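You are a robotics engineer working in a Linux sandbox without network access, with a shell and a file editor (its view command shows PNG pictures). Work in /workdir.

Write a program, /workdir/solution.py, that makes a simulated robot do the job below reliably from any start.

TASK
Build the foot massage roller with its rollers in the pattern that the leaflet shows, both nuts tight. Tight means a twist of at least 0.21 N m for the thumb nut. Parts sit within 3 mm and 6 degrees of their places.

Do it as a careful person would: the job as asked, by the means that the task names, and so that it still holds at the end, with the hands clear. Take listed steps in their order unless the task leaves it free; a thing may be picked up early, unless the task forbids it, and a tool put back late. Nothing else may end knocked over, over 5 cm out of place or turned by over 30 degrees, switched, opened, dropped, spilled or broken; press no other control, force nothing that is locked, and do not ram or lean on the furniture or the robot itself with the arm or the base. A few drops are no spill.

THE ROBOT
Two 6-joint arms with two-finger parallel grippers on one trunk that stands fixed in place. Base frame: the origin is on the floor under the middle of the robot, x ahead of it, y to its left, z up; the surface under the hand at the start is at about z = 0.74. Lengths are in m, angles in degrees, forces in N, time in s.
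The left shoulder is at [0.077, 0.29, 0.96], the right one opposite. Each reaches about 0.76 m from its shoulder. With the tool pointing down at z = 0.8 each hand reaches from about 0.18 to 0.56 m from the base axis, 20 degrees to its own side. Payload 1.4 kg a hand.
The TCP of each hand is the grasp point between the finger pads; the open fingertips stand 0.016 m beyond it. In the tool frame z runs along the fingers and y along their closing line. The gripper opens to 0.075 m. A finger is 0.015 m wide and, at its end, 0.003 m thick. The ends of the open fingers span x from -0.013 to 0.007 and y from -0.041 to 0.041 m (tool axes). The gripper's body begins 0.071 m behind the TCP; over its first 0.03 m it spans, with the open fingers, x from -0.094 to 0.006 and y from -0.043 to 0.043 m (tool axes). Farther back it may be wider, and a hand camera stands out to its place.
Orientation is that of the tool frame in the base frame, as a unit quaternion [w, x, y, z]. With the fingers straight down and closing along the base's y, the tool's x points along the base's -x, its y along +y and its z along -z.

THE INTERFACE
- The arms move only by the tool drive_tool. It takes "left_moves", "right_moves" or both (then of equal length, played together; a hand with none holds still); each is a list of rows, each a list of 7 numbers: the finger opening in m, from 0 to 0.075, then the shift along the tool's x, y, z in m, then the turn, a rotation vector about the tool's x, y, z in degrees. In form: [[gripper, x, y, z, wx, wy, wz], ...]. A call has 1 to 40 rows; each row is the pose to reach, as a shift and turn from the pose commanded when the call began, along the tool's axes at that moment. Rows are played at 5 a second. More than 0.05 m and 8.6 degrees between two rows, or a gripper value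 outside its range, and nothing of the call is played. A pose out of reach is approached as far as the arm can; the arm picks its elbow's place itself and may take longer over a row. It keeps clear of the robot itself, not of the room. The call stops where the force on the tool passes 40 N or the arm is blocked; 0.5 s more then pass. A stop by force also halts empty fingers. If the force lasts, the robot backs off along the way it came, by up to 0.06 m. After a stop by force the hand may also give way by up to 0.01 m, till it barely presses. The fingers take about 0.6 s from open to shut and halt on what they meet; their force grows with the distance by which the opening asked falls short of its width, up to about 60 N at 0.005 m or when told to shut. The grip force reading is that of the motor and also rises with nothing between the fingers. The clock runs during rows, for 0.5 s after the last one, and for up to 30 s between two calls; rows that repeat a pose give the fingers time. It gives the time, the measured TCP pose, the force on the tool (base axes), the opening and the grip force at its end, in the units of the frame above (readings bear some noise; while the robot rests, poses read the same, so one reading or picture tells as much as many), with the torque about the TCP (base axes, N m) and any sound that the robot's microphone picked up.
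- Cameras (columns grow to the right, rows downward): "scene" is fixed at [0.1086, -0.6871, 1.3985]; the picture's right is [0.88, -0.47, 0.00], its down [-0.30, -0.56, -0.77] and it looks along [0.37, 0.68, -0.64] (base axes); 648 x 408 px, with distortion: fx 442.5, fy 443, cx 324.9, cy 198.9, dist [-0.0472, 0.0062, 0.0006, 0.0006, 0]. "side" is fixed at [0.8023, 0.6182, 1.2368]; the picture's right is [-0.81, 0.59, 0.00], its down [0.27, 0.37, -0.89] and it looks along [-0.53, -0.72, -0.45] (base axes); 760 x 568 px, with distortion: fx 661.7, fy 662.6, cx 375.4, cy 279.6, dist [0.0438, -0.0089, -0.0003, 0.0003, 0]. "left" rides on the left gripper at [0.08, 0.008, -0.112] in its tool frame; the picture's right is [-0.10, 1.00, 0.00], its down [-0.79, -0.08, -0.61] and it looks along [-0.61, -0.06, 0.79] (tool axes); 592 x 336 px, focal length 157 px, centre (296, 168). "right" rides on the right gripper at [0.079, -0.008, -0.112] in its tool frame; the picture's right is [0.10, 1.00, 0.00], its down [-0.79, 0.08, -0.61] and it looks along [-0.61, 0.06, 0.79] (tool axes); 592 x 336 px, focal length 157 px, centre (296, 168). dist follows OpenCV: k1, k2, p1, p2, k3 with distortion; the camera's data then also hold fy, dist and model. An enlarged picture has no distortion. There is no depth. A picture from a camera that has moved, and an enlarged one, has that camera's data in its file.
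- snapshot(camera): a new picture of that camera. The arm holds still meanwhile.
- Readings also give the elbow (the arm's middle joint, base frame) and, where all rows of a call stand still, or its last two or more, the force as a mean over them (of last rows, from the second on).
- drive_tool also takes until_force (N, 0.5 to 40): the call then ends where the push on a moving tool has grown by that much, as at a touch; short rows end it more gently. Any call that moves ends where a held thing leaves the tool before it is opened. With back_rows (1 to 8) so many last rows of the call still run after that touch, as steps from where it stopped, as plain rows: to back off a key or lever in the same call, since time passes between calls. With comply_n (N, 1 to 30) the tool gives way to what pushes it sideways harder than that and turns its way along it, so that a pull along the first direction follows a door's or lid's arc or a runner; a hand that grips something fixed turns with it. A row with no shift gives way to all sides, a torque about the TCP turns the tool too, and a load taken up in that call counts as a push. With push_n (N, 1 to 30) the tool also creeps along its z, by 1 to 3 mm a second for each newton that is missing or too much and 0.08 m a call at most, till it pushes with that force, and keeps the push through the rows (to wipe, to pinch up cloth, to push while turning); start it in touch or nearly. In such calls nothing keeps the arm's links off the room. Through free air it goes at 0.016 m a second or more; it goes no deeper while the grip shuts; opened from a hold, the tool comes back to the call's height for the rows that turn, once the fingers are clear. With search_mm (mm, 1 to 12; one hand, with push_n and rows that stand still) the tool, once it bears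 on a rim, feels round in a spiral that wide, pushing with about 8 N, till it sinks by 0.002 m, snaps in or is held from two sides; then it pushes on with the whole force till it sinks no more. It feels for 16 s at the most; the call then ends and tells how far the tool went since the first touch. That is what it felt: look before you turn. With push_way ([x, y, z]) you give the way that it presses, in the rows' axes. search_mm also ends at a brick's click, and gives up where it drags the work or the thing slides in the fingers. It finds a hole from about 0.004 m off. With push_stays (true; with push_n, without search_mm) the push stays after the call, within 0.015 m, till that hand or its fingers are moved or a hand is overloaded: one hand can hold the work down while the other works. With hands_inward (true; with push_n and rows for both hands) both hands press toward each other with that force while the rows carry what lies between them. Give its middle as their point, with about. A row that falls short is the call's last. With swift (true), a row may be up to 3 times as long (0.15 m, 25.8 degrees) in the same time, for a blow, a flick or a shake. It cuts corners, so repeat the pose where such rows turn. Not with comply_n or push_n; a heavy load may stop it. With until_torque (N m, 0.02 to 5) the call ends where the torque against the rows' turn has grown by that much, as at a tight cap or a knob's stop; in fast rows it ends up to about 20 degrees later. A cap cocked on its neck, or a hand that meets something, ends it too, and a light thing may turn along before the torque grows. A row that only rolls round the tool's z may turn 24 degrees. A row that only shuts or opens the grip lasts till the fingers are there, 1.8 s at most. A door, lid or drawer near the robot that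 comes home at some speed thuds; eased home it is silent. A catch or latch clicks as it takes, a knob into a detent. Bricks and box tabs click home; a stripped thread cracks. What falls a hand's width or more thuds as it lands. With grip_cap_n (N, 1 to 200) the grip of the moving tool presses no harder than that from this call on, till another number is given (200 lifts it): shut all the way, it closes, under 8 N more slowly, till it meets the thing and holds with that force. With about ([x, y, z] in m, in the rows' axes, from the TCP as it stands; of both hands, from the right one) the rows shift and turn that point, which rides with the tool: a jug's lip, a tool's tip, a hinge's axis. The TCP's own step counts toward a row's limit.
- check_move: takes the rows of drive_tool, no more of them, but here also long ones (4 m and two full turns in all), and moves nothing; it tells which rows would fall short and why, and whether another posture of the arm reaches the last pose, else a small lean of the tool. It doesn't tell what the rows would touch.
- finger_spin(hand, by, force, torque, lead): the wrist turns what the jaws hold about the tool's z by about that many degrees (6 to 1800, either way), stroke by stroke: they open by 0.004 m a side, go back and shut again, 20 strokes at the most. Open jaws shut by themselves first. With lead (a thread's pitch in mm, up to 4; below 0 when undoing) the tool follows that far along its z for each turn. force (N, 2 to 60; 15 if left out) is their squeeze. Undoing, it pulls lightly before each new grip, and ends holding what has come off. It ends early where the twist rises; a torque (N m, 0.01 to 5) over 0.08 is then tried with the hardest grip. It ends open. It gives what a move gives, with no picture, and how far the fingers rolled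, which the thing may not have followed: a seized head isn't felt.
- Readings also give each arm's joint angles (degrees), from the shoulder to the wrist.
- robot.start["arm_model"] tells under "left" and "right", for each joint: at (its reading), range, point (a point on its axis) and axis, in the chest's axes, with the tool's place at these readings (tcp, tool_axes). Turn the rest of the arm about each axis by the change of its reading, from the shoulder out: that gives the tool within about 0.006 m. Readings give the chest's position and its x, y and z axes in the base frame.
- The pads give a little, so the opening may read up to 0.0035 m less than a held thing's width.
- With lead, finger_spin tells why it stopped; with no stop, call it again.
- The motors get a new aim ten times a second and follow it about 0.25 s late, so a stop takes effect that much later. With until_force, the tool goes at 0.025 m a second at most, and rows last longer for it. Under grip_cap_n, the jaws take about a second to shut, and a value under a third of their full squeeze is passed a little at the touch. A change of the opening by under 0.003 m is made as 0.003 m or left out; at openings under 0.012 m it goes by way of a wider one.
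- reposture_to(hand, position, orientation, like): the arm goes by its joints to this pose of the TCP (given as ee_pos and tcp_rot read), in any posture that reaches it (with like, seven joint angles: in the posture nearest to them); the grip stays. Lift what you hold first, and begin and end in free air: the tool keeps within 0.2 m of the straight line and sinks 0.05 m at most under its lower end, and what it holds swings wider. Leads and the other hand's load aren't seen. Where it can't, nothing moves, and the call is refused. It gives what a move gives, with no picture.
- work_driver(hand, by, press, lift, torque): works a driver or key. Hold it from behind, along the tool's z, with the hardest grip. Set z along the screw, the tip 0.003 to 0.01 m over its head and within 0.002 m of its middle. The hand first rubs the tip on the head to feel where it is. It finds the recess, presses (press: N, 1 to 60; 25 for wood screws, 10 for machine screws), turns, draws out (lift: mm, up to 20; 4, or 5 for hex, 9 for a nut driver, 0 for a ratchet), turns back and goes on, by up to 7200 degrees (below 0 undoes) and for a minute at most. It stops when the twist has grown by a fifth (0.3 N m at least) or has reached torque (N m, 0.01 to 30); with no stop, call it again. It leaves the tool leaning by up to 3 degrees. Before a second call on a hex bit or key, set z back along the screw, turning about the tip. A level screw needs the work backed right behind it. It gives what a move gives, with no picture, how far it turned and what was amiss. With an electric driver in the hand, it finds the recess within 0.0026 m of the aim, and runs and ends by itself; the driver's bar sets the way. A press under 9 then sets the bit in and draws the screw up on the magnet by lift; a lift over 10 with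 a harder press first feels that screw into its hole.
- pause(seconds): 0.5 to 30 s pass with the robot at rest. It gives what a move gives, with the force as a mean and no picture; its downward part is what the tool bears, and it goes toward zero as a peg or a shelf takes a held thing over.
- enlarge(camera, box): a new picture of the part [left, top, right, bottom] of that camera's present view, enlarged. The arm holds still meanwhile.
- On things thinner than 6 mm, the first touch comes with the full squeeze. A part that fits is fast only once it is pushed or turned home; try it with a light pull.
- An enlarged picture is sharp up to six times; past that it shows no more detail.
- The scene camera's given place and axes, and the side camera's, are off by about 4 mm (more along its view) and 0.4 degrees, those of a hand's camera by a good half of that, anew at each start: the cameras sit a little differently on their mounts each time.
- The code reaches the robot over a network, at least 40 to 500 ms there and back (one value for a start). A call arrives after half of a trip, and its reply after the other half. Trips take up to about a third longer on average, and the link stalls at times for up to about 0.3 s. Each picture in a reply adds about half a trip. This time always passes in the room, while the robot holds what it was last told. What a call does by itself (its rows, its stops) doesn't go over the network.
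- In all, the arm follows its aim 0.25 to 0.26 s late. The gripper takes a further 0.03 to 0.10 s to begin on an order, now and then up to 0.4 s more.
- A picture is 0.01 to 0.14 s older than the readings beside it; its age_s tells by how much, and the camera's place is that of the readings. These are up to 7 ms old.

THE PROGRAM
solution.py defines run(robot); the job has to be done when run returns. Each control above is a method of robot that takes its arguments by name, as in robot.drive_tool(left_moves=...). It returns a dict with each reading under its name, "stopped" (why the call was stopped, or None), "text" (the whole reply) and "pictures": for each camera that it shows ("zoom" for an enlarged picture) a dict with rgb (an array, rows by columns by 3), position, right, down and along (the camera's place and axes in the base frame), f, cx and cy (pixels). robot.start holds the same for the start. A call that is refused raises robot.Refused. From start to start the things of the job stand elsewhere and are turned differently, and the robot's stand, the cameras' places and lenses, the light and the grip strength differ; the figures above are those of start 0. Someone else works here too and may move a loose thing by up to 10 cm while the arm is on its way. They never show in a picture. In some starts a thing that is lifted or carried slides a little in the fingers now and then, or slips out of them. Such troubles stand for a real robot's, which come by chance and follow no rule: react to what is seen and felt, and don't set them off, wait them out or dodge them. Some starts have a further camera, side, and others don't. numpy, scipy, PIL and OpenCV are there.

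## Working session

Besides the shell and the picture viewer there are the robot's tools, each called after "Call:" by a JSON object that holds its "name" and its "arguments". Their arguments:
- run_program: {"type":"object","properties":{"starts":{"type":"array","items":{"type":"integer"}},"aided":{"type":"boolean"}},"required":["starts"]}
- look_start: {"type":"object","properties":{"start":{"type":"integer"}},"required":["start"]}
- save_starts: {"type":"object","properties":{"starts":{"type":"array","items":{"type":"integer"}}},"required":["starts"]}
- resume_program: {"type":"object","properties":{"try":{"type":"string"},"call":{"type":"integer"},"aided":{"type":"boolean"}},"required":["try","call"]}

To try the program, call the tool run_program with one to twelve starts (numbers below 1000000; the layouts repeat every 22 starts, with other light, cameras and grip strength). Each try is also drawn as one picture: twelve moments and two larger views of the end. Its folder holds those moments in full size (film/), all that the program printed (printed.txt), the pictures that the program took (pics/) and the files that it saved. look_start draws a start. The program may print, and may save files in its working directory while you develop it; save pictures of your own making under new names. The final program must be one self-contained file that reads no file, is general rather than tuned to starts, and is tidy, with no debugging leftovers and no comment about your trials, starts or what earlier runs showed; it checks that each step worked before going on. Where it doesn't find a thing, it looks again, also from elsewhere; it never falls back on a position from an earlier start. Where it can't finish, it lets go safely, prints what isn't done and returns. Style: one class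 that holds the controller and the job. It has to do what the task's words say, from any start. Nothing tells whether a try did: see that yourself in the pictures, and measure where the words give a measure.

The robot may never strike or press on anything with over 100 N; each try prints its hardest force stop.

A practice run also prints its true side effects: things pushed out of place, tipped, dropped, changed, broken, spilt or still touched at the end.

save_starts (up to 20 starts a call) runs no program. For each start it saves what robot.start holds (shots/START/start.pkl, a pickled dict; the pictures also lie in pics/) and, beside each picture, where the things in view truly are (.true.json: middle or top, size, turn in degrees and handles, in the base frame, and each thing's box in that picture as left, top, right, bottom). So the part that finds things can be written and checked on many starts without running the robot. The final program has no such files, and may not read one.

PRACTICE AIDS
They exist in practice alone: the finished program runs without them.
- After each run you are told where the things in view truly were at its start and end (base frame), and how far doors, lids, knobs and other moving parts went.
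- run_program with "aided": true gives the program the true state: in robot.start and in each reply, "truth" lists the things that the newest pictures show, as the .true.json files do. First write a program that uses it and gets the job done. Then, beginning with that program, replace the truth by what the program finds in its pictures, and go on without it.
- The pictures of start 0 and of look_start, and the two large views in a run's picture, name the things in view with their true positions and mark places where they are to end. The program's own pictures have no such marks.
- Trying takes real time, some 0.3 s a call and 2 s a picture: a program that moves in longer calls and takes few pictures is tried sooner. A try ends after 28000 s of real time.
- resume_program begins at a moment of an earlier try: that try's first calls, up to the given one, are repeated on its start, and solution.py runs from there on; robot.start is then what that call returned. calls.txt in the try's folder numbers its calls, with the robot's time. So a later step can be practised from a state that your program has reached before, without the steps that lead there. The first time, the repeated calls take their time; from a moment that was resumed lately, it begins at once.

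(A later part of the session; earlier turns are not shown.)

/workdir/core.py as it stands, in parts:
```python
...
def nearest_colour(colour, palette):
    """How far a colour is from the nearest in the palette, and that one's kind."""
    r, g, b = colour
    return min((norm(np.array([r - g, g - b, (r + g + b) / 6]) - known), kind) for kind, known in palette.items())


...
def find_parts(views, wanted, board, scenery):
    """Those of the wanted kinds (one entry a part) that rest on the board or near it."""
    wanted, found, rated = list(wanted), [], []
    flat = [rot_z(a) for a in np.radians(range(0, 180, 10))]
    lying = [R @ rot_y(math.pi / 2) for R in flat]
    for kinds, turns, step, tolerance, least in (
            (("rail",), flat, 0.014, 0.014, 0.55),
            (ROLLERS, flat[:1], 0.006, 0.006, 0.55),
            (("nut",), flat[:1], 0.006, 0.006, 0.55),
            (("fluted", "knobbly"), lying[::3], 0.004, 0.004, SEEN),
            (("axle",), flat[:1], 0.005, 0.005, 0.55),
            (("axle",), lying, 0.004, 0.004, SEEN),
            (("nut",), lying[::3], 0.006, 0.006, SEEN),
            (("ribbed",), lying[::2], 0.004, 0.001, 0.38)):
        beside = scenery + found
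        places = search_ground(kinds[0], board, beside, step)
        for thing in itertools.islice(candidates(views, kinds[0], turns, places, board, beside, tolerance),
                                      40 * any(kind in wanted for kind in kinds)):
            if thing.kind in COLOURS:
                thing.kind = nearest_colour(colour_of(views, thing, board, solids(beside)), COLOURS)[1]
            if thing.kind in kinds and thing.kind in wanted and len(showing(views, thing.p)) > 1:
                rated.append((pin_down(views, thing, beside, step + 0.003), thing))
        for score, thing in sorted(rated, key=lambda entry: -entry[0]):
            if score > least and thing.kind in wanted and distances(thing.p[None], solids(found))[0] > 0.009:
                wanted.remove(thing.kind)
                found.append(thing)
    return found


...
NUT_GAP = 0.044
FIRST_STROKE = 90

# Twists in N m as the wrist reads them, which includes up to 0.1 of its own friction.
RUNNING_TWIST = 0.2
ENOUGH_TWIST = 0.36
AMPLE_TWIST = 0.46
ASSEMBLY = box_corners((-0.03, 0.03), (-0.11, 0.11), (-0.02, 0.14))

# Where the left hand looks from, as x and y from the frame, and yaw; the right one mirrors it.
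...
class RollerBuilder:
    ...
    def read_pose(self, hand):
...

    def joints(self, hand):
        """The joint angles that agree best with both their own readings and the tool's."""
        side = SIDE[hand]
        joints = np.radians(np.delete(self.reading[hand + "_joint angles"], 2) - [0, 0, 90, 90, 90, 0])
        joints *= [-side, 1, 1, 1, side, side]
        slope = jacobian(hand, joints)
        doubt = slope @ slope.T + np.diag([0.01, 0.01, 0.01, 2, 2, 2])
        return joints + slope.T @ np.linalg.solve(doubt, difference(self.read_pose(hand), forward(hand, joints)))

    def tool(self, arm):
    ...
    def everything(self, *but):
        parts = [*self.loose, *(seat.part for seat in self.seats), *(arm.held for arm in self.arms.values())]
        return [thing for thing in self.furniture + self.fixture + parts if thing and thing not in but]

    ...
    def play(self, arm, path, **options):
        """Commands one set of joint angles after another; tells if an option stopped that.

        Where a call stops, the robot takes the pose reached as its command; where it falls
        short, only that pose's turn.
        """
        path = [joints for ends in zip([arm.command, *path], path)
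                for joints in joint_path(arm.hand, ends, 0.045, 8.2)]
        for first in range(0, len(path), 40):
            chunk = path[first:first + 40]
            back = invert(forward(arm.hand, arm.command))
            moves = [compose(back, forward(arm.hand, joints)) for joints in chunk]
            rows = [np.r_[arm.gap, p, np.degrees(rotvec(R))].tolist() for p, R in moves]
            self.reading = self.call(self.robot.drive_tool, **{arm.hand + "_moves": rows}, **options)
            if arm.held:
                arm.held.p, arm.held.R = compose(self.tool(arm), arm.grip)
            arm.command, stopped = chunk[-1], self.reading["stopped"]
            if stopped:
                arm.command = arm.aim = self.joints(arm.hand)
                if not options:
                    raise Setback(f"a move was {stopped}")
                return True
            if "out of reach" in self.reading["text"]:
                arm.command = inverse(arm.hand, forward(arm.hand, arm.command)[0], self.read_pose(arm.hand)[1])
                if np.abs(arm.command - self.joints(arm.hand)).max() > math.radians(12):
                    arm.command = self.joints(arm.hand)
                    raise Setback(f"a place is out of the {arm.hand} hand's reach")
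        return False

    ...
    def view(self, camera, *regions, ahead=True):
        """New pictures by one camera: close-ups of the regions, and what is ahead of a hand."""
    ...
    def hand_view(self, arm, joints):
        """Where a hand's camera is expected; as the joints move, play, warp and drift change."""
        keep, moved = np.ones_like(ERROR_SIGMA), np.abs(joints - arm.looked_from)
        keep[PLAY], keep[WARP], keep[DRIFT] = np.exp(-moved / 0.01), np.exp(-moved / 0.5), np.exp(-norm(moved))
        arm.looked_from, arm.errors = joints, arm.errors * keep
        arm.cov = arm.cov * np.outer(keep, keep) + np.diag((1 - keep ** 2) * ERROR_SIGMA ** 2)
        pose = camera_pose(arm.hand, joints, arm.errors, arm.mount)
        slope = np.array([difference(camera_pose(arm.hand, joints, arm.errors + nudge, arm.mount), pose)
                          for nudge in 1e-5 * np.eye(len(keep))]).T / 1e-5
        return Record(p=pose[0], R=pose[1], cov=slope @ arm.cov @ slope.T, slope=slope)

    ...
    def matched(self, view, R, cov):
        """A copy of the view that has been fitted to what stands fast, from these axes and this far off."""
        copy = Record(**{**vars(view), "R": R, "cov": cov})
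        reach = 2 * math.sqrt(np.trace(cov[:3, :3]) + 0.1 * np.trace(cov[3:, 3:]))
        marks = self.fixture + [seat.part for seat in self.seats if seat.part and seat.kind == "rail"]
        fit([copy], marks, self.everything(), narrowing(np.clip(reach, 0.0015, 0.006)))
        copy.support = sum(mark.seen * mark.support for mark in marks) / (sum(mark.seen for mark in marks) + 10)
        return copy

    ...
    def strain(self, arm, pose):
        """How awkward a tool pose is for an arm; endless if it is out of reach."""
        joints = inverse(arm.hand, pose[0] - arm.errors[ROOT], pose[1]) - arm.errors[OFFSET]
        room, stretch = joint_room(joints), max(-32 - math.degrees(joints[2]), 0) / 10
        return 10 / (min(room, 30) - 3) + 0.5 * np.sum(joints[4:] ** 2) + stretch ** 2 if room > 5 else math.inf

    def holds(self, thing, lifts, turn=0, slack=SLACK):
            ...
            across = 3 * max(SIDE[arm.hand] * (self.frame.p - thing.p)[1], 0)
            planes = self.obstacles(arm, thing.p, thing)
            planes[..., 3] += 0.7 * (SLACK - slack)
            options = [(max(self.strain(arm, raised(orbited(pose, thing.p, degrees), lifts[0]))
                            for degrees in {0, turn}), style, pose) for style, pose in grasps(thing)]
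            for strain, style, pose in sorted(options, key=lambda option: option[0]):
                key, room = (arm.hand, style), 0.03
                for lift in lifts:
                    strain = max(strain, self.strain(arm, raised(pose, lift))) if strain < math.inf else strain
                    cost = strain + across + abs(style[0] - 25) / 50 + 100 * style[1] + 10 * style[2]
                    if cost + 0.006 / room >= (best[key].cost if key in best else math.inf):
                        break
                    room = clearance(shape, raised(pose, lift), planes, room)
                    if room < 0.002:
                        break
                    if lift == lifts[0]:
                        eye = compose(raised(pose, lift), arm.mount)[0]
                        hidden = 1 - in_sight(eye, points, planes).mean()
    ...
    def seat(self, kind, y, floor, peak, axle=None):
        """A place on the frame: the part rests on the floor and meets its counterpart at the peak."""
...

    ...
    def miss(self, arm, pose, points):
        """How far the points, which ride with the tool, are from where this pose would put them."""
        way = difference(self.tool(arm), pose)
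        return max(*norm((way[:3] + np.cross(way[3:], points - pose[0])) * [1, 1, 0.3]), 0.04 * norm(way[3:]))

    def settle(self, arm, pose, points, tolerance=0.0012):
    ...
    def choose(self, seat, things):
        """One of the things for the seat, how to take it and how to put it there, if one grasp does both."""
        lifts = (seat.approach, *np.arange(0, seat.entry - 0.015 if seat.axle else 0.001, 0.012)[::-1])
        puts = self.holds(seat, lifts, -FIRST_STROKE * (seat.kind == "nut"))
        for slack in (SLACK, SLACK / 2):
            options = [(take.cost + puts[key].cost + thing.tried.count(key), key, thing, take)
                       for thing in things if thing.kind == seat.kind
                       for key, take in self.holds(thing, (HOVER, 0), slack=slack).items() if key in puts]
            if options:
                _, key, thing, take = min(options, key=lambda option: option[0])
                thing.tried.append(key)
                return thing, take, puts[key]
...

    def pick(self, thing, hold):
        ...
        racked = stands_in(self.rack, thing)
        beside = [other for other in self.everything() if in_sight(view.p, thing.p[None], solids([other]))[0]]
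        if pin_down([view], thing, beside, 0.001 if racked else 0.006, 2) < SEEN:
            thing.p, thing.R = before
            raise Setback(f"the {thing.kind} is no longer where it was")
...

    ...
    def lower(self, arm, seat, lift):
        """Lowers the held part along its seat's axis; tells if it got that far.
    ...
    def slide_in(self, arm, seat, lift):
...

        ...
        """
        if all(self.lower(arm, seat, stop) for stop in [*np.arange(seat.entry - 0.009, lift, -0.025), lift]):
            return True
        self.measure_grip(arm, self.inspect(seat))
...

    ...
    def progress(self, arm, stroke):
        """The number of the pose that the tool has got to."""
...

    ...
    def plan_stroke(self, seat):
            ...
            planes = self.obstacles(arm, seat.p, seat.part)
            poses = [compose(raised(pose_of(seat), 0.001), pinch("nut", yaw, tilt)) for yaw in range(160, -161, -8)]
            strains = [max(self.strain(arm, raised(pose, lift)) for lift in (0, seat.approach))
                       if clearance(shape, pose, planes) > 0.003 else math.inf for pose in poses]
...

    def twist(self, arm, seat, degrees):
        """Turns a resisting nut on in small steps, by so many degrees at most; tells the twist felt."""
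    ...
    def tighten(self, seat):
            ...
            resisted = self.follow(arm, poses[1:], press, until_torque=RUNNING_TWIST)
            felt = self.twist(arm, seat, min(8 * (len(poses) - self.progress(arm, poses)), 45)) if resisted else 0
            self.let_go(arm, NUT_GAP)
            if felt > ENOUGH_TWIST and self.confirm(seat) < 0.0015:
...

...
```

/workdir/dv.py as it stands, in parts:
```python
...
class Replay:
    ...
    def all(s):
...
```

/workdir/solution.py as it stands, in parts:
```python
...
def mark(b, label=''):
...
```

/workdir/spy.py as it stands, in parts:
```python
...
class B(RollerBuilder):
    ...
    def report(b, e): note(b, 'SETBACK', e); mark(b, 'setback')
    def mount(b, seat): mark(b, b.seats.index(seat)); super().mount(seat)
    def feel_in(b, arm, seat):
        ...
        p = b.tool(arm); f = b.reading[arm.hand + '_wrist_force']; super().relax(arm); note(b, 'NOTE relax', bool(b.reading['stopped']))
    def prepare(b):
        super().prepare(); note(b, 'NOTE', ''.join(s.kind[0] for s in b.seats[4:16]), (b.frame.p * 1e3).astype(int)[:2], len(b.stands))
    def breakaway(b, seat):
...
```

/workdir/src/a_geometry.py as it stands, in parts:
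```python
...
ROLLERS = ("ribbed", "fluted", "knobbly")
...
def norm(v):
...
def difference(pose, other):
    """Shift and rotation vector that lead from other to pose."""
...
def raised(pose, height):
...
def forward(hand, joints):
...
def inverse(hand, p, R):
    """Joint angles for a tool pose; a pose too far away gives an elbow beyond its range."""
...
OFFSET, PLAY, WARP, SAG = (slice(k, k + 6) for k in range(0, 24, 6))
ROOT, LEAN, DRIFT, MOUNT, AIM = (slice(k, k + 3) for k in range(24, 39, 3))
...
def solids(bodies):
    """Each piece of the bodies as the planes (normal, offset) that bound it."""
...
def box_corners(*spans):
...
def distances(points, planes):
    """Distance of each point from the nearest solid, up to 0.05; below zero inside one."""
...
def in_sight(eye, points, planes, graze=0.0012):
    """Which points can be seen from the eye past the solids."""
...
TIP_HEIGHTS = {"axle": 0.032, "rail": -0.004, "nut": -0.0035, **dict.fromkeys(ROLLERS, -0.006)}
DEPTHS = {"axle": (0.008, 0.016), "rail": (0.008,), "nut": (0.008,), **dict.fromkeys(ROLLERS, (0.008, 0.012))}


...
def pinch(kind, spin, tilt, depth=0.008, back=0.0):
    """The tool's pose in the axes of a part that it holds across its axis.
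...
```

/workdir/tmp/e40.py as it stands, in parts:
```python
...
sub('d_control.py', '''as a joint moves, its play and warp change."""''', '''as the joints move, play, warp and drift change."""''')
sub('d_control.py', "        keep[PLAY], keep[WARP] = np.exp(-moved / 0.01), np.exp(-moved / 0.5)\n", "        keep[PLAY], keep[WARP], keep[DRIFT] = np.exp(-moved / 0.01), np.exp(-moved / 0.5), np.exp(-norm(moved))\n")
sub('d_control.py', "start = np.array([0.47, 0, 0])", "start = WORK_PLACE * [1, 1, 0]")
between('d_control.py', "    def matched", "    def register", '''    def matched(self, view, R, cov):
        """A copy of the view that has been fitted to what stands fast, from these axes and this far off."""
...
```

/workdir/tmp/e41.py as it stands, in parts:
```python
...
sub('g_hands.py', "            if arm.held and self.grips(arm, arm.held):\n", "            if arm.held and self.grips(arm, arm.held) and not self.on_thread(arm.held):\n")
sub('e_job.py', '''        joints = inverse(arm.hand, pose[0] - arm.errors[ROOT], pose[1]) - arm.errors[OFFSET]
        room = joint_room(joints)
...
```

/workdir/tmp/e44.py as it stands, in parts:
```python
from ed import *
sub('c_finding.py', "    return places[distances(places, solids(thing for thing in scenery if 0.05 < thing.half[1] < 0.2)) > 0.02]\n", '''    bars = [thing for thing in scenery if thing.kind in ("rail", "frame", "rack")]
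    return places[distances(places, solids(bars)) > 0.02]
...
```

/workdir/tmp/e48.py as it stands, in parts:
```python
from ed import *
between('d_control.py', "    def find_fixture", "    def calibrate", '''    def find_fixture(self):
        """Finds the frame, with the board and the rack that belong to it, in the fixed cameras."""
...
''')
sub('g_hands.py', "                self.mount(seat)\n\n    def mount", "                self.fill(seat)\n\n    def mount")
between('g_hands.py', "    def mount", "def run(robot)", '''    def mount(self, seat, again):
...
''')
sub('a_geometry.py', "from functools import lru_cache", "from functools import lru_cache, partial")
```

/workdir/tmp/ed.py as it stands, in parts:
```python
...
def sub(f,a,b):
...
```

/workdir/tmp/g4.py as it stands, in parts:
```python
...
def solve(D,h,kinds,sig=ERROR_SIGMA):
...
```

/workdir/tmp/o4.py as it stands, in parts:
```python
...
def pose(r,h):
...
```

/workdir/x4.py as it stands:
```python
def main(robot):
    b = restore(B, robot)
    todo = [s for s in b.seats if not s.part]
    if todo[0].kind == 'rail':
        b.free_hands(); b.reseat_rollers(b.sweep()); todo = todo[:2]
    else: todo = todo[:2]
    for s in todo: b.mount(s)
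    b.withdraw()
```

```bash
cd /workdir/tmp && cat > e49.py <<'EOF'
from ed import *
sub('a_geometry.py', '"nut": (0.008,), **dict.fromkeys(ROLLERS, (0.008, 0.012))}', '"nut": (0.008,),\n          **dict.fromkeys(ROLLERS, (0.008, 0.012))}')
sub('c_finding.py', '''    return min((norm(np.array([r - g, g - b, (r + g + b) / 6]) - known), kind) for kind, known in palette.items())
''', '''    hue = np.array([r - g, g - b, (r + g + b) / 6])
    return min((norm(hue - known), kind) for kind, known in palette.items())
''')
sub('c_finding.py', '''            if score > least and thing.kind in wanted and distances(thing.p[None], solids(found))[0] > 0.009:
''', '''            apart = distances(thing.p[None], solids(found))[0] > 0.009
            if score > least and thing.kind in wanted and apart:
''')
sub('d_control.py', '''        return joints + slope.T @ np.linalg.solve(doubt, difference(self.read_pose(hand), forward(hand, joints)))
''', '''        discord = difference(self.read_pose(hand), forward(hand, joints))
        return joints + slope.T @ np.linalg.solve(doubt, discord)
''')
sub('d_control.py', '''        parts = [*self.loose, *(seat.part for seat in self.seats), *(arm.held for arm in self.arms.values())]
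''', '''        parts = self.loose + [seat.part for seat in self.seats] + [arm.held for arm in self.arms.values()]
''')
sub('d_control.py', '''                arm.command = inverse(arm.hand, forward(arm.hand, arm.command)[0], self.read_pose(arm.hand)[1])
''', '''                arm.command = inverse(arm.hand, forward(arm.hand, arm.command)[0],
                                      self.read_pose(arm.hand)[1])
''')
sub('d_control.py', '''        keep[PLAY], keep[WARP], keep[DRIFT] = np.exp(-moved / 0.01), np.exp(-moved / 0.5), np.exp(-norm(moved))
''', '''        keep[PLAY], keep[WARP] = np.exp(-moved / 0.01), np.exp(-moved / 0.5)
        keep[DRIFT] = np.exp(-norm(moved))
''')
sub('d_control.py', '''        copy.support = sum(mark.seen * mark.support for mark in marks) / (sum(mark.seen for mark in marks) + 10)
''', '''        seen = sum(mark.seen for mark in marks)
        copy.support = sum(mark.seen * mark.support for mark in marks) / (seen + 10)
''')
sub('e_job.py', '''        return 10 / (min(room, 30) - 3) + 0.5 * np.sum(joints[4:] ** 2) + stretch ** 2 if room > 5 else math.inf
''', '''        if room <= 5:
            return math.inf
        return 10 / (min(room, 30) - 3) + 0.5 * np.sum(joints[4:] ** 2) + stretch ** 2
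''')
sub('e_job.py', '''                    strain = max(strain, self.strain(arm, raised(pose, lift))) if strain < math.inf else strain
''', '''                    if strain < math.inf:
                        strain = max(strain, self.strain(arm, raised(pose, lift)))
''')
sub('g_hands.py', '''        return max(*norm((way[:3] + np.cross(way[3:], points - pose[0])) * [1, 1, 0.3]), 0.04 * norm(way[3:]))
''', '''        shifts = way[:3] + np.cross(way[3:], points - pose[0])
        return max(*norm(shifts * [1, 1, 0.3]), 0.04 * norm(way[3:]))
''')
sub('g_hands.py', '"""One of the things for the seat, how to take it and how to put it there, if one grasp does both."""', '"""A thing for the seat, how to take it and how to put it there, if one grasp does both."""')
sub('g_hands.py', '''        beside = [other for other in self.everything() if in_sight(view.p, thing.p[None], solids([other]))[0]]
''', '''        beside = [other for other in self.everything()
                  if in_sight(view.p, thing.p[None], solids([other]))[0]]
''')
sub('g_hands.py', '''        if all(self.lower(arm, seat, stop) for stop in [*np.arange(seat.entry - 0.009, lift, -0.025), lift]):
''', '''        stops = [*np.arange(seat.entry - 0.009, lift, -0.025), lift]
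        if all(self.lower(arm, seat, stop) for stop in stops):
''')
sub('g_hands.py', '''pinch("nut", yaw, tilt)) for yaw in range(160, -161, -8)]''', '''pinch("nut", yaw, tilt))
                     for yaw in range(160, -161, -STROKE_STEP)]''')
sub('g_hands.py', '''            felt = self.twist(arm, seat, min(8 * (len(poses) - self.progress(arm, poses)), 45)) if resisted else 0
''', '''            left_over = STROKE_STEP * (len(poses) - self.progress(arm, poses))
            felt = self.twist(arm, seat, min(left_over, 45)) if resisted else 0
''')
sub('d_control.py', '''FIRST_STROKE = 90
''', '''FIRST_STROKE = 90
STROKE_STEP = 8
ASSEMBLY = box_corners((-0.03, 0.03), (-0.11, 0.11), (-0.02, 0.14))
''')
sub('d_control.py', '''AMPLE_TWIST = 0.46
ASSEMBLY = box_corners((-0.03, 0.03), (-0.11, 0.11), (-0.02, 0.14))
''', '''AMPLE_TWIST = 0.46
''')
EOF
python3 e49.py; cd ..; ./build.sh; sed -i 's/    def mount(b, seat): mark(b, b.seats.index(seat)); super().mount(seat)/    def fill(b, seat): mark(b, b.seats.index(seat)); super().fill(seat)/; s/def prepare(b):/def prepare(b, again=False):/; s/super().prepare();/super().prepare(again);/' spy.py; sed -i 's/b.mount(s)/b.fill(s)/' x4.py; ./py tmp/smoke.py 100 | tail -5; ./py tmp/p4.py 034_start50; cp core.py solution.py; python3 -m py_compile solution.py; cp core.py tmp/final_v1.py
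```

```text
54 t98  settle 9.95 1 0.68
56 t101 pick 0 7.00 [ 0.28  0.21  0.03 -0.    0.    0.  ]
56 t101 MARK held
60 t104  seen ['le', 'ri', 'sc'] [-0.47  0.35 -0.41 -0.1   0.07  0.2 ] 116 0.96
61 t106  settle 6.16 1 0.33
50 [0.5  0.08] 629 [1.   1.02 1.08] 15 [-27. -18. -11.] [-23. -21. -19.] nochoice nochoice
```

Call:
{"name": "run_program", "arguments": {"starts": [44000,123201,220002,330003,440004,550005,660006,770007,880008,990009,1110,2211]}}

```text
start 44000: the program ran to its end; ended at 1570 s after 1003 calls; force stops 0; side effects: none; picture: runs/036_start44000/film.png
truly, at the start (base frame, m): roller axle middle [0.53, -0.22, 0.814], turned -90.0 degrees; roller axle middle [0.53, -0.268, 0.814], turned -90.0 degrees; roller axle middle [0.53, -0.316, 0.814], turned -90.0 degrees; roller axle middle [0.53, -0.364, 0.814], turned -90.0 degrees; ribbed roller middle [0.478, 0.2, 0.768], turned 120.0 degrees; fluted roller middle [0.299, 0.296, 0.754], turned -176.0 degrees; fluted roller middle [0.333, -0.257, 0.768], turned 62.0 degrees; ribbed roller middle [0.522, 0.054, 0.768], turned -93.0 degrees; knobbly roller middle [0.344, 0.223, 0.768], turned -3.0 degrees; knobbly roller middle [0.392, 0.073, 0.768], turned 34.0 degrees; knobbly roller middle [0.386, -0.361, 0.768], turned 177.0 degrees; knobbly roller middle [0.591, 0.201, 0.754], turned -93.0 degrees; ribbed roller middle [0.34, 0.158, 0.768], turned -90.0 degrees; fluted roller middle [0.503, 0.247, 0.768], turned -5.0 degrees; fluted roller middle [0.45, -0.236, 0.768], turned -90.0 degrees; ribbed roller middle [0.522, 0.102, 0.768], turned -12.0 degrees
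truly, at the end (base frame, m): roller axle middle [0.45, -0.053, 0.817], turned -79.0 degrees; roller axle middle [0.45, -0.019, 0.817], turned -68.0 degrees; roller axle middle [0.45, -0.087, 0.817], turned -57.0 degrees; roller axle middle [0.45, -0.121, 0.817], turned -79.0 degrees; ribbed roller middle [0.45, -0.019, 0.786], turned 46.0 degrees; fluted roller middle [0.45, -0.087, 0.85], turned -19.0 degrees; fluted roller middle [0.45, -0.087, 0.786], turned 127.0 degrees; ribbed roller middle [0.45, -0.019, 0.85], turned -146.0 degrees; knobbly roller middle [0.45, -0.087, 0.818], turned -68.0 degrees; knobbly roller middle [0.45, -0.053, 0.818], turned -17.0 degrees; knobbly roller middle [0.45, -0.019, 0.818], turned -98.0 degrees; knobbly roller middle [0.449, -0.121, 0.818], turned 79.0 degrees; ribbed roller middle [0.449, -0.121, 0.85], turned -74.0 degrees; fluted roller middle [0.45, -0.054, 0.85], turned -93.0 degrees; fluted roller middle [0.45, -0.053, 0.786], turned -23.0 degrees; ribbed roller middle [0.45, -0.121, 0.786], turned -56.0 degrees
The massage roller is built and both nuts are tight.

start 123201: the program ran to its end; ended at 1485 s after 1093 calls; force stops 0; side effects: none; picture: runs/036_start123201/film.png
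truly, at the start (base frame, m): roller axle middle [0.48, -0.17, 0.814], turned -90.0 degrees; roller axle middle [0.48, -0.218, 0.814], turned -90.0 degrees; roller axle middle [0.48, -0.266, 0.814], turned -90.0 degrees; roller axle middle [0.48, -0.314, 0.814], turned -90.0 degrees; ribbed roller middle [0.498, -0.024, 0.768], turned -148.0 degrees; fluted roller middle [0.21, 0.036, 0.754], turned 94.0 degrees; fluted roller middle [0.385, -0.212, 0.768], turned 75.0 degrees; ribbed roller middle [0.278, 0.15, 0.768], turned 9.0 degrees; knobbly roller middle [0.357, 0.142, 0.768], turned 100.0 degrees; knobbly roller middle [0.435, 0.14, 0.768], turned 26.0 degrees; knobbly roller middle [0.387, -0.333, 0.768], turned 36.0 degrees; knobbly roller middle [0.44, 0.281, 0.768], turned -45.0 degrees; ribbed roller middle [0.205, 0.215, 0.754], turned 89.0 degrees; fluted roller middle [0.506, 0.14, 0.768], turned 180.0 degrees; fluted roller middle [0.258, -0.192, 0.768], turned 124.0 degrees; ribbed roller middle [0.296, 0.262, 0.768], turned 112.0 degrees
truly, at the end (base frame, m): roller axle middle [0.4, -0.072, 0.817], turned -98.0 degrees; roller axle middle [0.4, -0.038, 0.817], turned -78.0 degrees; roller axle middle [0.4, -0.004, 0.817], turned -35.0 degrees; roller axle middle [0.4, 0.03, 0.817], turned -34.0 degrees; ribbed roller middle [0.4, 0.03, 0.786], turned -110.0 degrees; fluted roller middle [0.4, -0.038, 0.85], turned -3.0 degrees; fluted roller middle [0.4, -0.004, 0.786], turned 156.0 degrees; ribbed roller middle [0.4, -0.071, 0.786], turned -19.0 degrees; knobbly roller middle [0.4, -0.072, 0.818], turned 62.0 degrees; knobbly roller middle [0.4, -0.038, 0.818], turned -30.0 degrees; knobbly roller middle [0.401, 0.03, 0.818], turned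 137.0 degrees; knobbly roller middle [0.399, -0.004, 0.818], turned -124.0 degrees; ribbed roller middle [0.401, -0.072, 0.85], turned -12.0 degrees; fluted roller middle [0.4, -0.038, 0.786], turned 121.0 degrees; fluted roller middle [0.399, -0.004, 0.85], turned 135.0 degrees; ribbed roller middle [0.401, 0.03, 0.85], turned 73.0 degrees
The massage roller is built and both nuts are tight.

start 220002: the program ran to its end; ended at 1656 s after 1100 calls; force stops 0; side effects: none; picture: runs/036_start220002/film.png
truly, at the start (base frame, m): roller axle middle [0.53, -0.07, 0.814], turned -90.0 degrees; roller axle middle [0.53, -0.118, 0.814], turned -90.0 degrees; roller axle middle [0.53, -0.166, 0.814], turned -90.0 degrees; roller axle middle [0.53, -0.214, 0.814], turned -90.0 degrees; ribbed roller middle [0.259, 0.233, 0.754], turned 98.0 degrees; fluted roller middle [0.48, 0.44, 0.754], turned 171.0 degrees; fluted roller middle [0.442, -0.119, 0.768], turned -109.0 degrees; ribbed roller middle [0.552, 0.341, 0.768], turned 144.0 degrees; knobbly roller middle [0.476, -0.057, 0.768], turned 125.0 degrees; knobbly roller middle [0.453, 0.367, 0.768], turned 94.0 degrees; knobbly roller middle [0.3, -0.216, 0.768], turned -166.0 degrees; knobbly roller middle [0.559, 0.444, 0.754], turned -175.0 degrees; ribbed roller middle [0.316, 0.436, 0.754], turned 7.0 degrees; fluted roller middle [0.26, 0.026, 0.754], turned 94.0 degrees; fluted roller middle [0.495, -0.228, 0.768], turned -110.0 degrees; ribbed roller middle [0.503, 0.241, 0.768], turned 76.0 degrees
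truly, at the end (base frame, m): roller axle middle [0.45, 0.028, 0.817], turned -108.0 degrees; roller axle middle [0.45, 0.062, 0.817], turned -55.0 degrees; roller axle middle [0.45, 0.096, 0.817], turned -34.0 degrees; roller axle middle [0.45, 0.13, 0.817], turned -35.0 degrees; ribbed roller middle [0.45, 0.028, 0.85], turned 65.0 degrees; fluted roller middle [0.45, 0.062, 0.85], turned 76.0 degrees; fluted roller middle [0.45, 0.062, 0.786], turned -59.0 degrees; ribbed roller middle [0.45, 0.028, 0.786], turned 43.0 degrees; knobbly roller middle [0.45, 0.096, 0.818], turned 125.0 degrees; knobbly roller middle [0.45, 0.13, 0.818], turned 2.0 degrees; knobbly roller middle [0.45, 0.062, 0.818], turned -138.0 degrees; knobbly roller middle [0.45, 0.027, 0.818], turned -55.0 degrees; ribbed roller middle [0.45, 0.13, 0.85], turned -105.0 degrees; fluted roller middle [0.45, 0.097, 0.85], turned -175.0 degrees; fluted roller middle [0.45, 0.096, 0.786], turned -42.0 degrees; ribbed roller middle [0.45, 0.13, 0.786], turned 5.0 degrees
The massage roller is built and both nuts are tight.

start 330003: the program ran to its end; ended at 1542 s after 1137 calls; force stops 0; side effects: none; picture: runs/036_start330003/film.png
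truly, at the start (base frame, m): roller axle middle [0.53, -0.22, 0.814], turned -90.0 degrees; roller axle middle [0.53, -0.268, 0.814], turned -90.0 degrees; roller axle middle [0.53, -0.316, 0.814], turned -90.0 degrees; roller axle middle [0.53, -0.364, 0.814], turned -90.0 degrees; ribbed roller middle [0.483, 0.164, 0.768], turned -26.0 degrees; fluted roller middle [0.319, 0.257, 0.768], turned -60.0 degrees; fluted roller middle [0.431, -0.302, 0.768], turned -175.0 degrees; ribbed roller middle [0.316, 0.157, 0.768], turned -117.0 degrees; knobbly roller middle [0.547, 0.082, 0.768], turned -118.0 degrees; knobbly roller middle [0.49, 0.214, 0.768], turned 54.0 degrees; knobbly roller middle [0.427, -0.351, 0.768], turned -177.0 degrees; knobbly roller middle [0.527, 0.296, 0.754], turned 1.0 degrees; ribbed roller middle [0.36, 0.206, 0.768], turned 102.0 degrees; fluted roller middle [0.471, 0.063, 0.768], turned 0.0 degrees; fluted roller middle [0.45, -0.236, 0.768], turned -90.0 degrees; ribbed roller middle [0.371, 0.254, 0.768], turned -115.0 degrees
truly, at the end (base frame, m): roller axle middle [0.45, -0.122, 0.817], turned -101.0 degrees; roller axle middle [0.45, -0.088, 0.817], turned -82.0 degrees; roller axle middle [0.451, -0.02, 0.817], turned -105.0 degrees; roller axle middle [0.45, -0.054, 0.817], turned -59.0 degrees; ribbed roller middle [0.45, -0.122, 0.786], turned -86.0 degrees; fluted roller middle [0.451, -0.054, 0.85], turned -100.0 degrees; fluted roller middle [0.451, -0.088, 0.786], turned -85.0 degrees; ribbed roller middle [0.451, -0.019, 0.786], turned -88.0 degrees; knobbly roller middle [0.451, -0.088, 0.818], turned -178.0 degrees; knobbly roller middle [0.451, -0.054, 0.818], turned -17.0 degrees; knobbly roller middle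 [0.451, -0.019, 0.818], turned -88.0 degrees; knobbly roller middle [0.45, -0.122, 0.818], turned 5.0 degrees; ribbed roller middle [0.451, -0.02, 0.85], turned 30.0 degrees; fluted roller middle [0.451, -0.088, 0.85], turned 0.0 degrees; fluted roller middle [0.451, -0.054, 0.786], turned -26.0 degrees; ribbed roller middle [0.45, -0.121, 0.85], turned 178.0 degrees
Setback: the nut is no longer where it was.
The massage roller is built and both nuts are tight.

start 440004: the program ran to its end; ended at 1717 s after 1234 calls; force stops 0; side effects: none; picture: runs/036_start440004/film.png
truly, at the start (base frame, m): roller axle middle [0.48, -0.12, 0.814], turned -90.0 degrees; roller axle middle [0.48, -0.168, 0.814], turned -90.0 degrees; roller axle middle [0.48, -0.216, 0.814], turned -90.0 degrees; roller axle middle [0.48, -0.264, 0.814], turned -90.0 degrees; ribbed roller middle [0.502, 0.243, 0.768], turned 11.0 degrees; fluted roller middle [0.423, 0.234, 0.768], turned -13.0 degrees; fluted roller middle [0.258, -0.209, 0.768], turned -163.0 degrees; ribbed roller middle [0.211, 0.349, 0.754], turned 93.0 degrees; knobbly roller middle [0.436, 0.323, 0.768], turned -78.0 degrees; knobbly roller middle [0.388, 0.321, 0.768], turned -112.0 degrees; knobbly roller middle [0.368, -0.24, 0.768], turned 8.0 degrees; knobbly roller middle [0.21, 0.223, 0.754], turned 93.0 degrees; ribbed roller middle [0.301, 0.342, 0.768], turned -112.0 degrees; fluted roller middle [0.435, 0.175, 0.768], turned 5.0 degrees; fluted roller middle [0.432, -0.166, 0.768], turned -46.0 degrees; ribbed roller middle [0.51, 0.308, 0.768], turned 132.0 degrees
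truly, at the end (base frame, m): roller axle middle [0.4, -0.022, 0.817], turned -100.0 degrees; roller axle middle [0.4, 0.012, 0.817], turned -79.0 degrees; roller axle middle [0.4, 0.046, 0.817], turned -79.0 degrees; roller axle middle [0.401, 0.08, 0.817], turned -32.0 degrees; ribbed roller middle [0.401, 0.08, 0.786], turned -70.0 degrees; fluted roller middle [0.401, 0.046, 0.786], turned -104.0 degrees; fluted roller middle [0.4, 0.013, 0.85], turned -124.0 degrees; ribbed roller middle [0.4, -0.022, 0.85], turned 36.0 degrees; knobbly roller middle [0.401, 0.046, 0.818], turned -168.0 degrees; knobbly roller middle [0.401, 0.08, 0.818], turned 158.0 degrees; knobbly roller middle [0.401, 0.012, 0.818], turned 82.0 degrees; knobbly roller middle [0.4, -0.022, 0.818], turned 5.0 degrees; ribbed roller middle [0.401, 0.08, 0.85], turned 117.0 degrees; fluted roller middle [0.4, 0.046, 0.85], turned -65.0 degrees; fluted roller middle [0.401, 0.012, 0.786], turned 11.0 degrees; ribbed roller middle [0.4, -0.021, 0.786], turned 42.0 degrees
Setback: the fluted is no longer where it was.
Setback: no ribbed can be brought to its place.
Setback: no ribbed can be brought to its place.
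Setback: no ribbed can be brought to its place.
Setback: no ribbed can be brought to its place.
Setback: no ribbed can be brought to its place.
The massage roller is built and both nuts are tight.

start 550005: the program ran to its end; ended at 1278 s after 1042 calls; force stops 0; side effects: none; picture: runs/036_start550005/film.png
truly, at the start (base frame, m): roller axle middle [0.48, -0.27, 0.814], turned -90.0 degrees; roller axle middle [0.48, -0.318, 0.814], turned -90.0 degrees; roller axle middle [0.48, -0.366, 0.814], turned -90.0 degrees; roller axle middle [0.48, -0.414, 0.814], turned -90.0 degrees; ribbed roller middle [0.443, 0.021, 0.768], turned -115.0 degrees; fluted roller middle [0.343, 0.24, 0.754], turned 1.0 degrees; fluted roller middle [0.353, -0.318, 0.768], turned -101.0 degrees; ribbed roller middle [0.27, 0.025, 0.768], turned 2.0 degrees; knobbly roller middle [0.326, 0.044, 0.768], turned -168.0 degrees; knobbly roller middle [0.222, 0.183, 0.754], turned 90.0 degrees; knobbly roller middle [0.4, -0.41, 0.768], turned -90.0 degrees; knobbly roller middle [0.442, 0.193, 0.768], turned 115.0 degrees; ribbed roller middle [0.323, 0.136, 0.768], turned 49.0 degrees; fluted roller middle [0.265, 0.082, 0.768], turned 14.0 degrees; fluted roller middle [0.407, -0.32, 0.768], turned 134.0 degrees; ribbed roller middle [0.438, 0.08, 0.768], turned -4.0 degrees
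truly, at the end (base frame, m): roller axle middle [0.4, -0.069, 0.817], turned -72.0 degrees; roller axle middle [0.4, -0.103, 0.817], turned -74.0 degrees; roller axle middle [0.4, -0.137, 0.817], turned -57.0 degrees; ribbed roller middle [0.4, -0.171, 0.786], turned -66.0 degrees; fluted roller middle [0.401, -0.137, 0.85], turned -135.0 degrees; fluted roller middle [0.401, -0.103, 0.786], turned -22.0 degrees; ribbed roller middle [0.401, -0.069, 0.786], turned 23.0 degrees; knobbly roller middle [0.401, -0.103, 0.818], turned 152.0 degrees; knobbly roller middle [0.4, -0.171, 0.818], turned 94.0 degrees; knobbly roller middle [0.401, -0.069, 0.818], turned 18.0 degrees; knobbly roller middle [0.401, -0.137, 0.818], turned 56.0 degrees; ribbed roller middle [0.4, -0.171, 0.85], turned 66.0 degrees; fluted roller middle [0.401, -0.103, 0.85], turned -1.0 degrees; fluted roller middle [0.401, -0.137, 0.786], turned -146.0 degrees; ribbed roller middle [0.401, -0.069, 0.85], turned -53.0 degrees; side cheek middle [0.4, -0.12, 0.875], turned 90.0 degrees
Setback: the ribbed is not seen in its place.
The massage roller is built and both nuts are tight.

start 660006: the program ran to its end; ended at 1642 s after 1085 calls; force stops 0; side effects: none; picture: runs/036_start660006/film.png
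truly, at the start (base frame, m): roller axle middle [0.58, -0.07, 0.814], turned -90.0 degrees; roller axle middle [0.58, -0.118, 0.814], turned -90.0 degrees; roller axle middle [0.58, -0.166, 0.814], turned -90.0 degrees; roller axle middle [0.58, -0.214, 0.814], turned -90.0 degrees; ribbed roller middle [0.501, 0.332, 0.768], turned -106.0 degrees; fluted roller middle [0.559, 0.341, 0.768], turned 157.0 degrees; fluted roller middle [0.515, -0.103, 0.768], turned -87.0 degrees; ribbed roller middle [0.598, 0.25, 0.768], turned 35.0 degrees; knobbly roller middle [0.391, 0.451, 0.754], turned 175.0 degrees; knobbly roller middle [0.487, 0.217, 0.768], turned -177.0 degrees; knobbly roller middle [0.527, -0.222, 0.768], turned 35.0 degrees; knobbly roller middle [0.313, 0.237, 0.754], turned -104.0 degrees; ribbed roller middle [0.566, 0.438, 0.754], turned 152.0 degrees; fluted roller middle [0.637, 0.399, 0.754], turned -86.0 degrees; fluted roller middle [0.432, -0.215, 0.768], turned 28.0 degrees; ribbed roller middle [0.46, 0.262, 0.768], turned 171.0 degrees
truly, at the end (base frame, m): roller axle middle [0.5, 0.028, 0.817], turned -105.0 degrees; roller axle middle [0.5, 0.062, 0.817], turned -79.0 degrees; roller axle middle [0.5, 0.096, 0.817], turned -38.0 degrees; roller axle middle [0.5, 0.13, 0.817], turned -61.0 degrees; ribbed roller middle [0.5, 0.13, 0.786], turned 172.0 degrees; fluted roller middle [0.5, 0.096, 0.786], turned 76.0 degrees; fluted roller middle [0.5, 0.096, 0.85], turned -19.0 degrees; ribbed roller middle [0.5, 0.028, 0.786], turned -36.0 degrees; knobbly roller middle [0.5, 0.028, 0.818], turned 155.0 degrees; knobbly roller middle [0.501, 0.13, 0.818], turned 26.0 degrees; knobbly roller middle [0.5, 0.096, 0.818], turned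 100.0 degrees; knobbly roller middle [0.499, 0.062, 0.818], turned -18.0 degrees; ribbed roller middle [0.5, 0.028, 0.85], turned 38.0 degrees; fluted roller middle [0.499, 0.062, 0.85], turned -69.0 degrees; fluted roller middle [0.499, 0.062, 0.786], turned 96.0 degrees; ribbed roller middle [0.501, 0.13, 0.85], turned 108.0 degrees
Setback: the ribbed is no longer where it was.
The massage roller is built and both nuts are tight.

start 770007: the program ran to its end; ended at 1012 s after 634 calls; force stops 0; side effects: none; picture: runs/036_start770007/film.png
truly, at the start (base frame, m): roller axle middle [0.48, -0.27, 0.814], turned -90.0 degrees; roller axle middle [0.48, -0.318, 0.814], turned -90.0 degrees; roller axle middle [0.48, -0.366, 0.814], turned -90.0 degrees; roller axle middle [0.48, -0.414, 0.814], turned -90.0 degrees; ribbed roller middle [0.21, 0.118, 0.754], turned -87.0 degrees; fluted roller middle [0.385, 0.145, 0.768], turned -132.0 degrees; fluted roller middle [0.252, -0.288, 0.768], turned -147.0 degrees; ribbed roller middle [0.484, 0.031, 0.768], turned -163.0 degrees; knobbly roller middle [0.26, 0.063, 0.768], turned 118.0 degrees; knobbly roller middle [0.31, 0.047, 0.768], turned -96.0 degrees; knobbly roller middle [0.42, -0.299, 0.768], turned -86.0 degrees; knobbly roller middle [0.418, 0.237, 0.754], turned 0.0 degrees; ribbed roller middle [0.336, 0.204, 0.768], turned 130.0 degrees; fluted roller middle [0.499, -0.049, 0.768], turned -78.0 degrees; fluted roller middle [0.353, -0.383, 0.768], turned 71.0 degrees; ribbed roller middle [0.496, 0.191, 0.768], turned 42.0 degrees
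truly, at the end (base frame, m): roller axle middle [0.4, -0.103, 0.817], turned -70.0 degrees; roller axle middle [0.399, -0.069, 0.817], turned -70.0 degrees; roller axle middle [0.4, -0.137, 0.817], turned -59.0 degrees; roller axle middle [0.399, -0.172, 0.817], turned -76.0 degrees; ribbed roller middle [0.21, 0.118, 0.754], turned -87.0 degrees; fluted roller middle [0.385, 0.145, 0.768], turned -132.0 degrees; fluted roller middle [0.252, -0.288, 0.768], turned -147.0 degrees; ribbed roller middle [0.4, -0.068, 0.786], turned 149.0 degrees; knobbly roller middle [0.4, -0.138, 0.818], turned 125.0 degrees; knobbly roller middle [0.4, -0.103, 0.818], turned -125.0 degrees; knobbly roller middle [0.399, -0.069, 0.818], turned 8.0 degrees; knobbly roller middle [0.511, 0.287, 0.754], turned -99.0 degrees; ribbed roller middle [0.336, 0.204, 0.768], turned 130.0 degrees; fluted roller middle [0.4, -0.137, 0.786], turned -62.0 degrees; fluted roller middle [0.4, -0.103, 0.786], turned 156.0 degrees; ribbed roller middle [0.399, -0.172, 0.786], turned 3.0 degrees
Setback: the knobbly is no longer where it was.
Setback: no knobbly can be brought to its place.
Setback: no knobbly can be brought to its place.
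Setback: no knobbly can be brought to its place.
Setback: no knobbly can be brought to its place.
Setback: no knobbly can be brought to its place.
Giving up, as 6 attempts to fit the knobbly have failed. Not fitted: knobbly, ribbed, fluted, fluted, ribbed, rail, nut, nut.

start 880008: the program ran to its end; ended at 1619 s after 1178 calls; force stops 0; side effects: none; picture: runs/036_start880008/film.png
truly, at the start (base frame, m): roller axle middle [0.63, -0.12, 0.814], turned -90.0 degrees; roller axle middle [0.63, -0.168, 0.814], turned -90.0 degrees; roller axle middle [0.63, -0.216, 0.814], turned -90.0 degrees; roller axle middle [0.63, -0.264, 0.814], turned -90.0 degrees; ribbed roller middle [0.372, 0.07, 0.754], turned -94.0 degrees; fluted roller middle [0.412, 0.342, 0.768], turned 158.0 degrees; fluted roller middle [0.5, -0.253, 0.768], turned 80.0 degrees; ribbed roller middle [0.507, 0.348, 0.768], turned 75.0 degrees; knobbly roller middle [0.558, 0.252, 0.768], turned 155.0 degrees; knobbly roller middle [0.546, 0.185, 0.768], turned -31.0 degrees; knobbly roller middle [0.58, -0.181, 0.768], turned 6.0 degrees; knobbly roller middle [0.615, 0.152, 0.768], turned -136.0 degrees; ribbed roller middle [0.466, 0.218, 0.768], turned 91.0 degrees; fluted roller middle [0.367, 0.142, 0.754], turned -86.0 degrees; fluted roller middle [0.472, -0.147, 0.768], turned -1.0 degrees; ribbed roller middle [0.469, 0.302, 0.768], turned 166.0 degrees
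truly, at the end (base frame, m): roller axle middle [0.55, -0.022, 0.817], turned -103.0 degrees; roller axle middle [0.55, 0.012, 0.817], turned -78.0 degrees; roller axle middle [0.55, 0.046, 0.817], turned -61.0 degrees; roller axle middle [0.55, 0.08, 0.817], turned -58.0 degrees; ribbed roller middle [0.549, -0.022, 0.85], turned -127.0 degrees; fluted roller middle [0.55, 0.046, 0.786], turned 136.0 degrees; fluted roller middle [0.551, 0.046, 0.85], turned 118.0 degrees; ribbed roller middle [0.551, 0.08, 0.85], turned 72.0 degrees; knobbly roller middle [0.551, 0.08, 0.818], turned 153.0 degrees; knobbly roller middle [0.551, 0.046, 0.818], turned -22.0 degrees; knobbly roller middle [0.55, 0.012, 0.818], turned 20.0 degrees; knobbly roller middle [0.549, -0.022, 0.818], turned -144.0 degrees; ribbed roller middle [0.549, -0.022, 0.786], turned 79.0 degrees; fluted roller middle [0.55, 0.012, 0.85], turned -97.0 degrees; fluted roller middle [0.55, 0.012, 0.786], turned -17.0 degrees; ribbed roller middle [0.551, 0.08, 0.786], turned 153.0 degrees
The massage roller is built and both nuts are tight.

start 990009: the program ran to its end; ended at 1587 s after 1109 calls; force stops 0; side effects: none; picture: runs/036_start990009/film.png
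truly, at the start (base frame, m): roller axle middle [0.58, -0.22, 0.814], turned -90.0 degrees; roller axle middle [0.58, -0.268, 0.814], turned -90.0 degrees; roller axle middle [0.58, -0.316, 0.814], turned -90.0 degrees; roller axle middle [0.58, -0.364, 0.814], turned -90.0 degrees; ribbed roller middle [0.601, 0.158, 0.768], turned -165.0 degrees; fluted roller middle [0.529, 0.133, 0.768], turned -46.0 degrees; fluted roller middle [0.528, -0.31, 0.768], turned 66.0 degrees; ribbed roller middle [0.314, 0.221, 0.754], turned -80.0 degrees; knobbly roller middle [0.315, 0.163, 0.754], turned -92.0 degrees; knobbly roller middle [0.462, 0.096, 0.768], turned 99.0 degrees; knobbly roller middle [0.466, -0.371, 0.768], turned 52.0 degrees; knobbly roller middle [0.606, 0.101, 0.768], turned -89.0 degrees; ribbed roller middle [0.509, 0.284, 0.754], turned 168.0 degrees; fluted roller middle [0.508, 0.205, 0.768], turned -9.0 degrees; fluted roller middle [0.5, -0.236, 0.768], turned -90.0 degrees; ribbed roller middle [0.571, 0.3, 0.754], turned 176.0 degrees
truly, at the end (base frame, m): roller axle middle [0.5, -0.054, 0.817], turned -77.0 degrees; roller axle middle [0.5, -0.02, 0.817], turned -59.0 degrees; roller axle middle [0.5, -0.088, 0.817], turned -65.0 degrees; roller axle middle [0.5, -0.122, 0.817], turned -79.0 degrees; ribbed roller middle [0.501, -0.02, 0.786], turned 136.0 degrees; fluted roller middle [0.5, -0.054, 0.85], turned -107.0 degrees; fluted roller middle [0.5, -0.053, 0.786], turned 146.0 degrees; ribbed roller middle [0.499, -0.122, 0.786], turned -91.0 degrees; knobbly roller middle [0.499, -0.122, 0.818], turned -85.0 degrees; knobbly roller middle [0.5, -0.054, 0.818], turned 140.0 degrees; knobbly roller middle [0.5, -0.02, 0.818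], turned 160.0 degrees; knobbly roller middle [0.499, -0.088, 0.818], turned -138.0 degrees; ribbed roller middle [0.5, -0.02, 0.85], turned 96.0 degrees; fluted roller middle [0.499, -0.088, 0.85], turned -46.0 degrees; fluted roller middle [0.499, -0.088, 0.786], turned -20.0 degrees; ribbed roller middle [0.499, -0.122, 0.85], turned 174.0 degrees
Setback: the ribbed is no longer where it was.
The massage roller is built and both nuts are tight.

start 1110: the program ran to its end; ended at 1348 s after 1055 calls; force stops 0; side effects: none; picture: runs/036_start1110/film.png
truly, at the start (base frame, m): roller axle middle [0.53, -0.07, 0.814], turned -90.0 degrees; roller axle middle [0.53, -0.118, 0.814], turned -90.0 degrees; roller axle middle [0.53, -0.166, 0.814], turned -90.0 degrees; roller axle middle [0.53, -0.214, 0.814], turned -90.0 degrees; ribbed roller middle [0.41, 0.211, 0.768], turned -177.0 degrees; fluted roller middle [0.467, 0.217, 0.768], turned -153.0 degrees; fluted roller middle [0.483, -0.158, 0.768], turned -122.0 degrees; ribbed roller middle [0.38, 0.335, 0.768], turned 120.0 degrees; knobbly roller middle [0.6, 0.375, 0.754], turned -93.0 degrees; knobbly roller middle [0.426, 0.442, 0.754], turned -7.0 degrees; knobbly roller middle [0.427, -0.13, 0.768], turned -106.0 degrees; knobbly roller middle [0.323, 0.289, 0.768], turned 173.0 degrees; ribbed roller middle [0.335, 0.392, 0.768], turned 34.0 degrees; fluted roller middle [0.462, 0.276, 0.768], turned -39.0 degrees; fluted roller middle [0.415, -0.226, 0.768], turned 163.0 degrees; ribbed roller middle [0.26, 0.233, 0.754], turned -82.0 degrees
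truly, at the end (base frame, m): roller axle middle [0.45, 0.028, 0.817], turned -93.0 degrees; roller axle middle [0.45, 0.063, 0.817], turned -46.0 degrees; roller axle middle [0.45, 0.097, 0.817], turned -38.0 degrees; roller axle middle [0.451, 0.13, 0.817], turned -40.0 degrees; ribbed roller middle [0.451, 0.131, 0.85], turned 144.0 degrees; fluted roller middle [0.45, 0.063, 0.85], turned 86.0 degrees; fluted roller middle [0.45, 0.097, 0.85], turned -63.0 degrees; ribbed roller middle [0.451, 0.131, 0.786], turned 27.0 degrees; knobbly roller middle [0.45, 0.029, 0.818], turned -30.0 degrees; knobbly roller middle [0.45, 0.063, 0.818], turned -73.0 degrees; knobbly roller middle [0.45, 0.097, 0.818], turned -48.0 degrees; knobbly roller middle [0.451, 0.131, 0.818], turned 93.0 degrees; ribbed roller middle [0.45, 0.029, 0.786], turned -76.0 degrees; fluted roller middle [0.45, 0.097, 0.786], turned -115.0 degrees; fluted roller middle [0.45, 0.063, 0.786], turned -125.0 degrees; ribbed roller middle [0.45, 0.029, 0.85], turned -172.0 degrees
The massage roller is built and both nuts are tight.

start 2211: the program ran to its end; ended at 1512 s after 1043 calls; force stops 0; side effects: none; picture: runs/036_start2211/film.png
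truly, at the start (base frame, m): roller axle middle [0.58, -0.17, 0.814], turned -90.0 degrees; roller axle middle [0.58, -0.218, 0.814], turned -90.0 degrees; roller axle middle [0.58, -0.266, 0.814], turned -90.0 degrees; roller axle middle [0.58, -0.314, 0.814], turned -90.0 degrees; ribbed roller middle [0.528, 0.173, 0.768], turned 59.0 degrees; fluted roller middle [0.323, 0.235, 0.754], turned 92.0 degrees; fluted roller middle [0.467, -0.262, 0.768], turned 130.0 degrees; ribbed roller middle [0.513, 0.269, 0.768], turned -150.0 degrees; knobbly roller middle [0.359, -0.176, 0.768], turned -166.0 degrees; knobbly roller middle [0.563, 0.116, 0.768], turned -55.0 degrees; knobbly roller middle [0.521, -0.273, 0.768], turned 154.0 degrees; knobbly roller middle [0.592, 0.295, 0.768], turned 135.0 degrees; ribbed roller middle [0.303, 0.309, 0.754], turned -141.0 degrees; fluted roller middle [0.435, 0.139, 0.768], turned 176.0 degrees; fluted roller middle [0.351, -0.322, 0.768], turned 99.0 degrees; ribbed roller middle [0.411, 0.256, 0.768], turned -162.0 degrees
truly, at the end (base frame, m): roller axle middle [0.5, -0.071, 0.817], turned -102.0 degrees; roller axle middle [0.5, -0.037, 0.817], turned -81.0 degrees; roller axle middle [0.5, -0.003, 0.817], turned -85.0 degrees; roller axle middle [0.5, 0.031, 0.817], turned -82.0 degrees; ribbed roller middle [0.5, -0.072, 0.786], turned 5.0 degrees; fluted roller middle [0.501, -0.037, 0.85], turned 86.0 degrees; fluted roller middle [0.5, -0.038, 0.786], turned -158.0 degrees; ribbed roller middle [0.5, 0.031, 0.786], turned 131.0 degrees; knobbly roller middle [0.5, -0.037, 0.818], turned -105.0 degrees; knobbly roller middle [0.5, -0.072, 0.818], turned -100.0 degrees; knobbly roller middle [0.501,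 -0.003, 0.818], turned -127.0 degrees; knobbly roller middle [0.5, 0.031, 0.818], turned 57.0 degrees; ribbed roller middle [0.5, -0.072, 0.85], turned 165.0 degrees; fluted roller middle [0.501, -0.004, 0.786], turned 126.0 degrees; fluted roller middle [0.501, -0.003, 0.85], turned 169.0 degrees; ribbed roller middle [0.5, 0.031, 0.85], turned 129.0 degrees
The massage roller is built and both nuts are tight.
```

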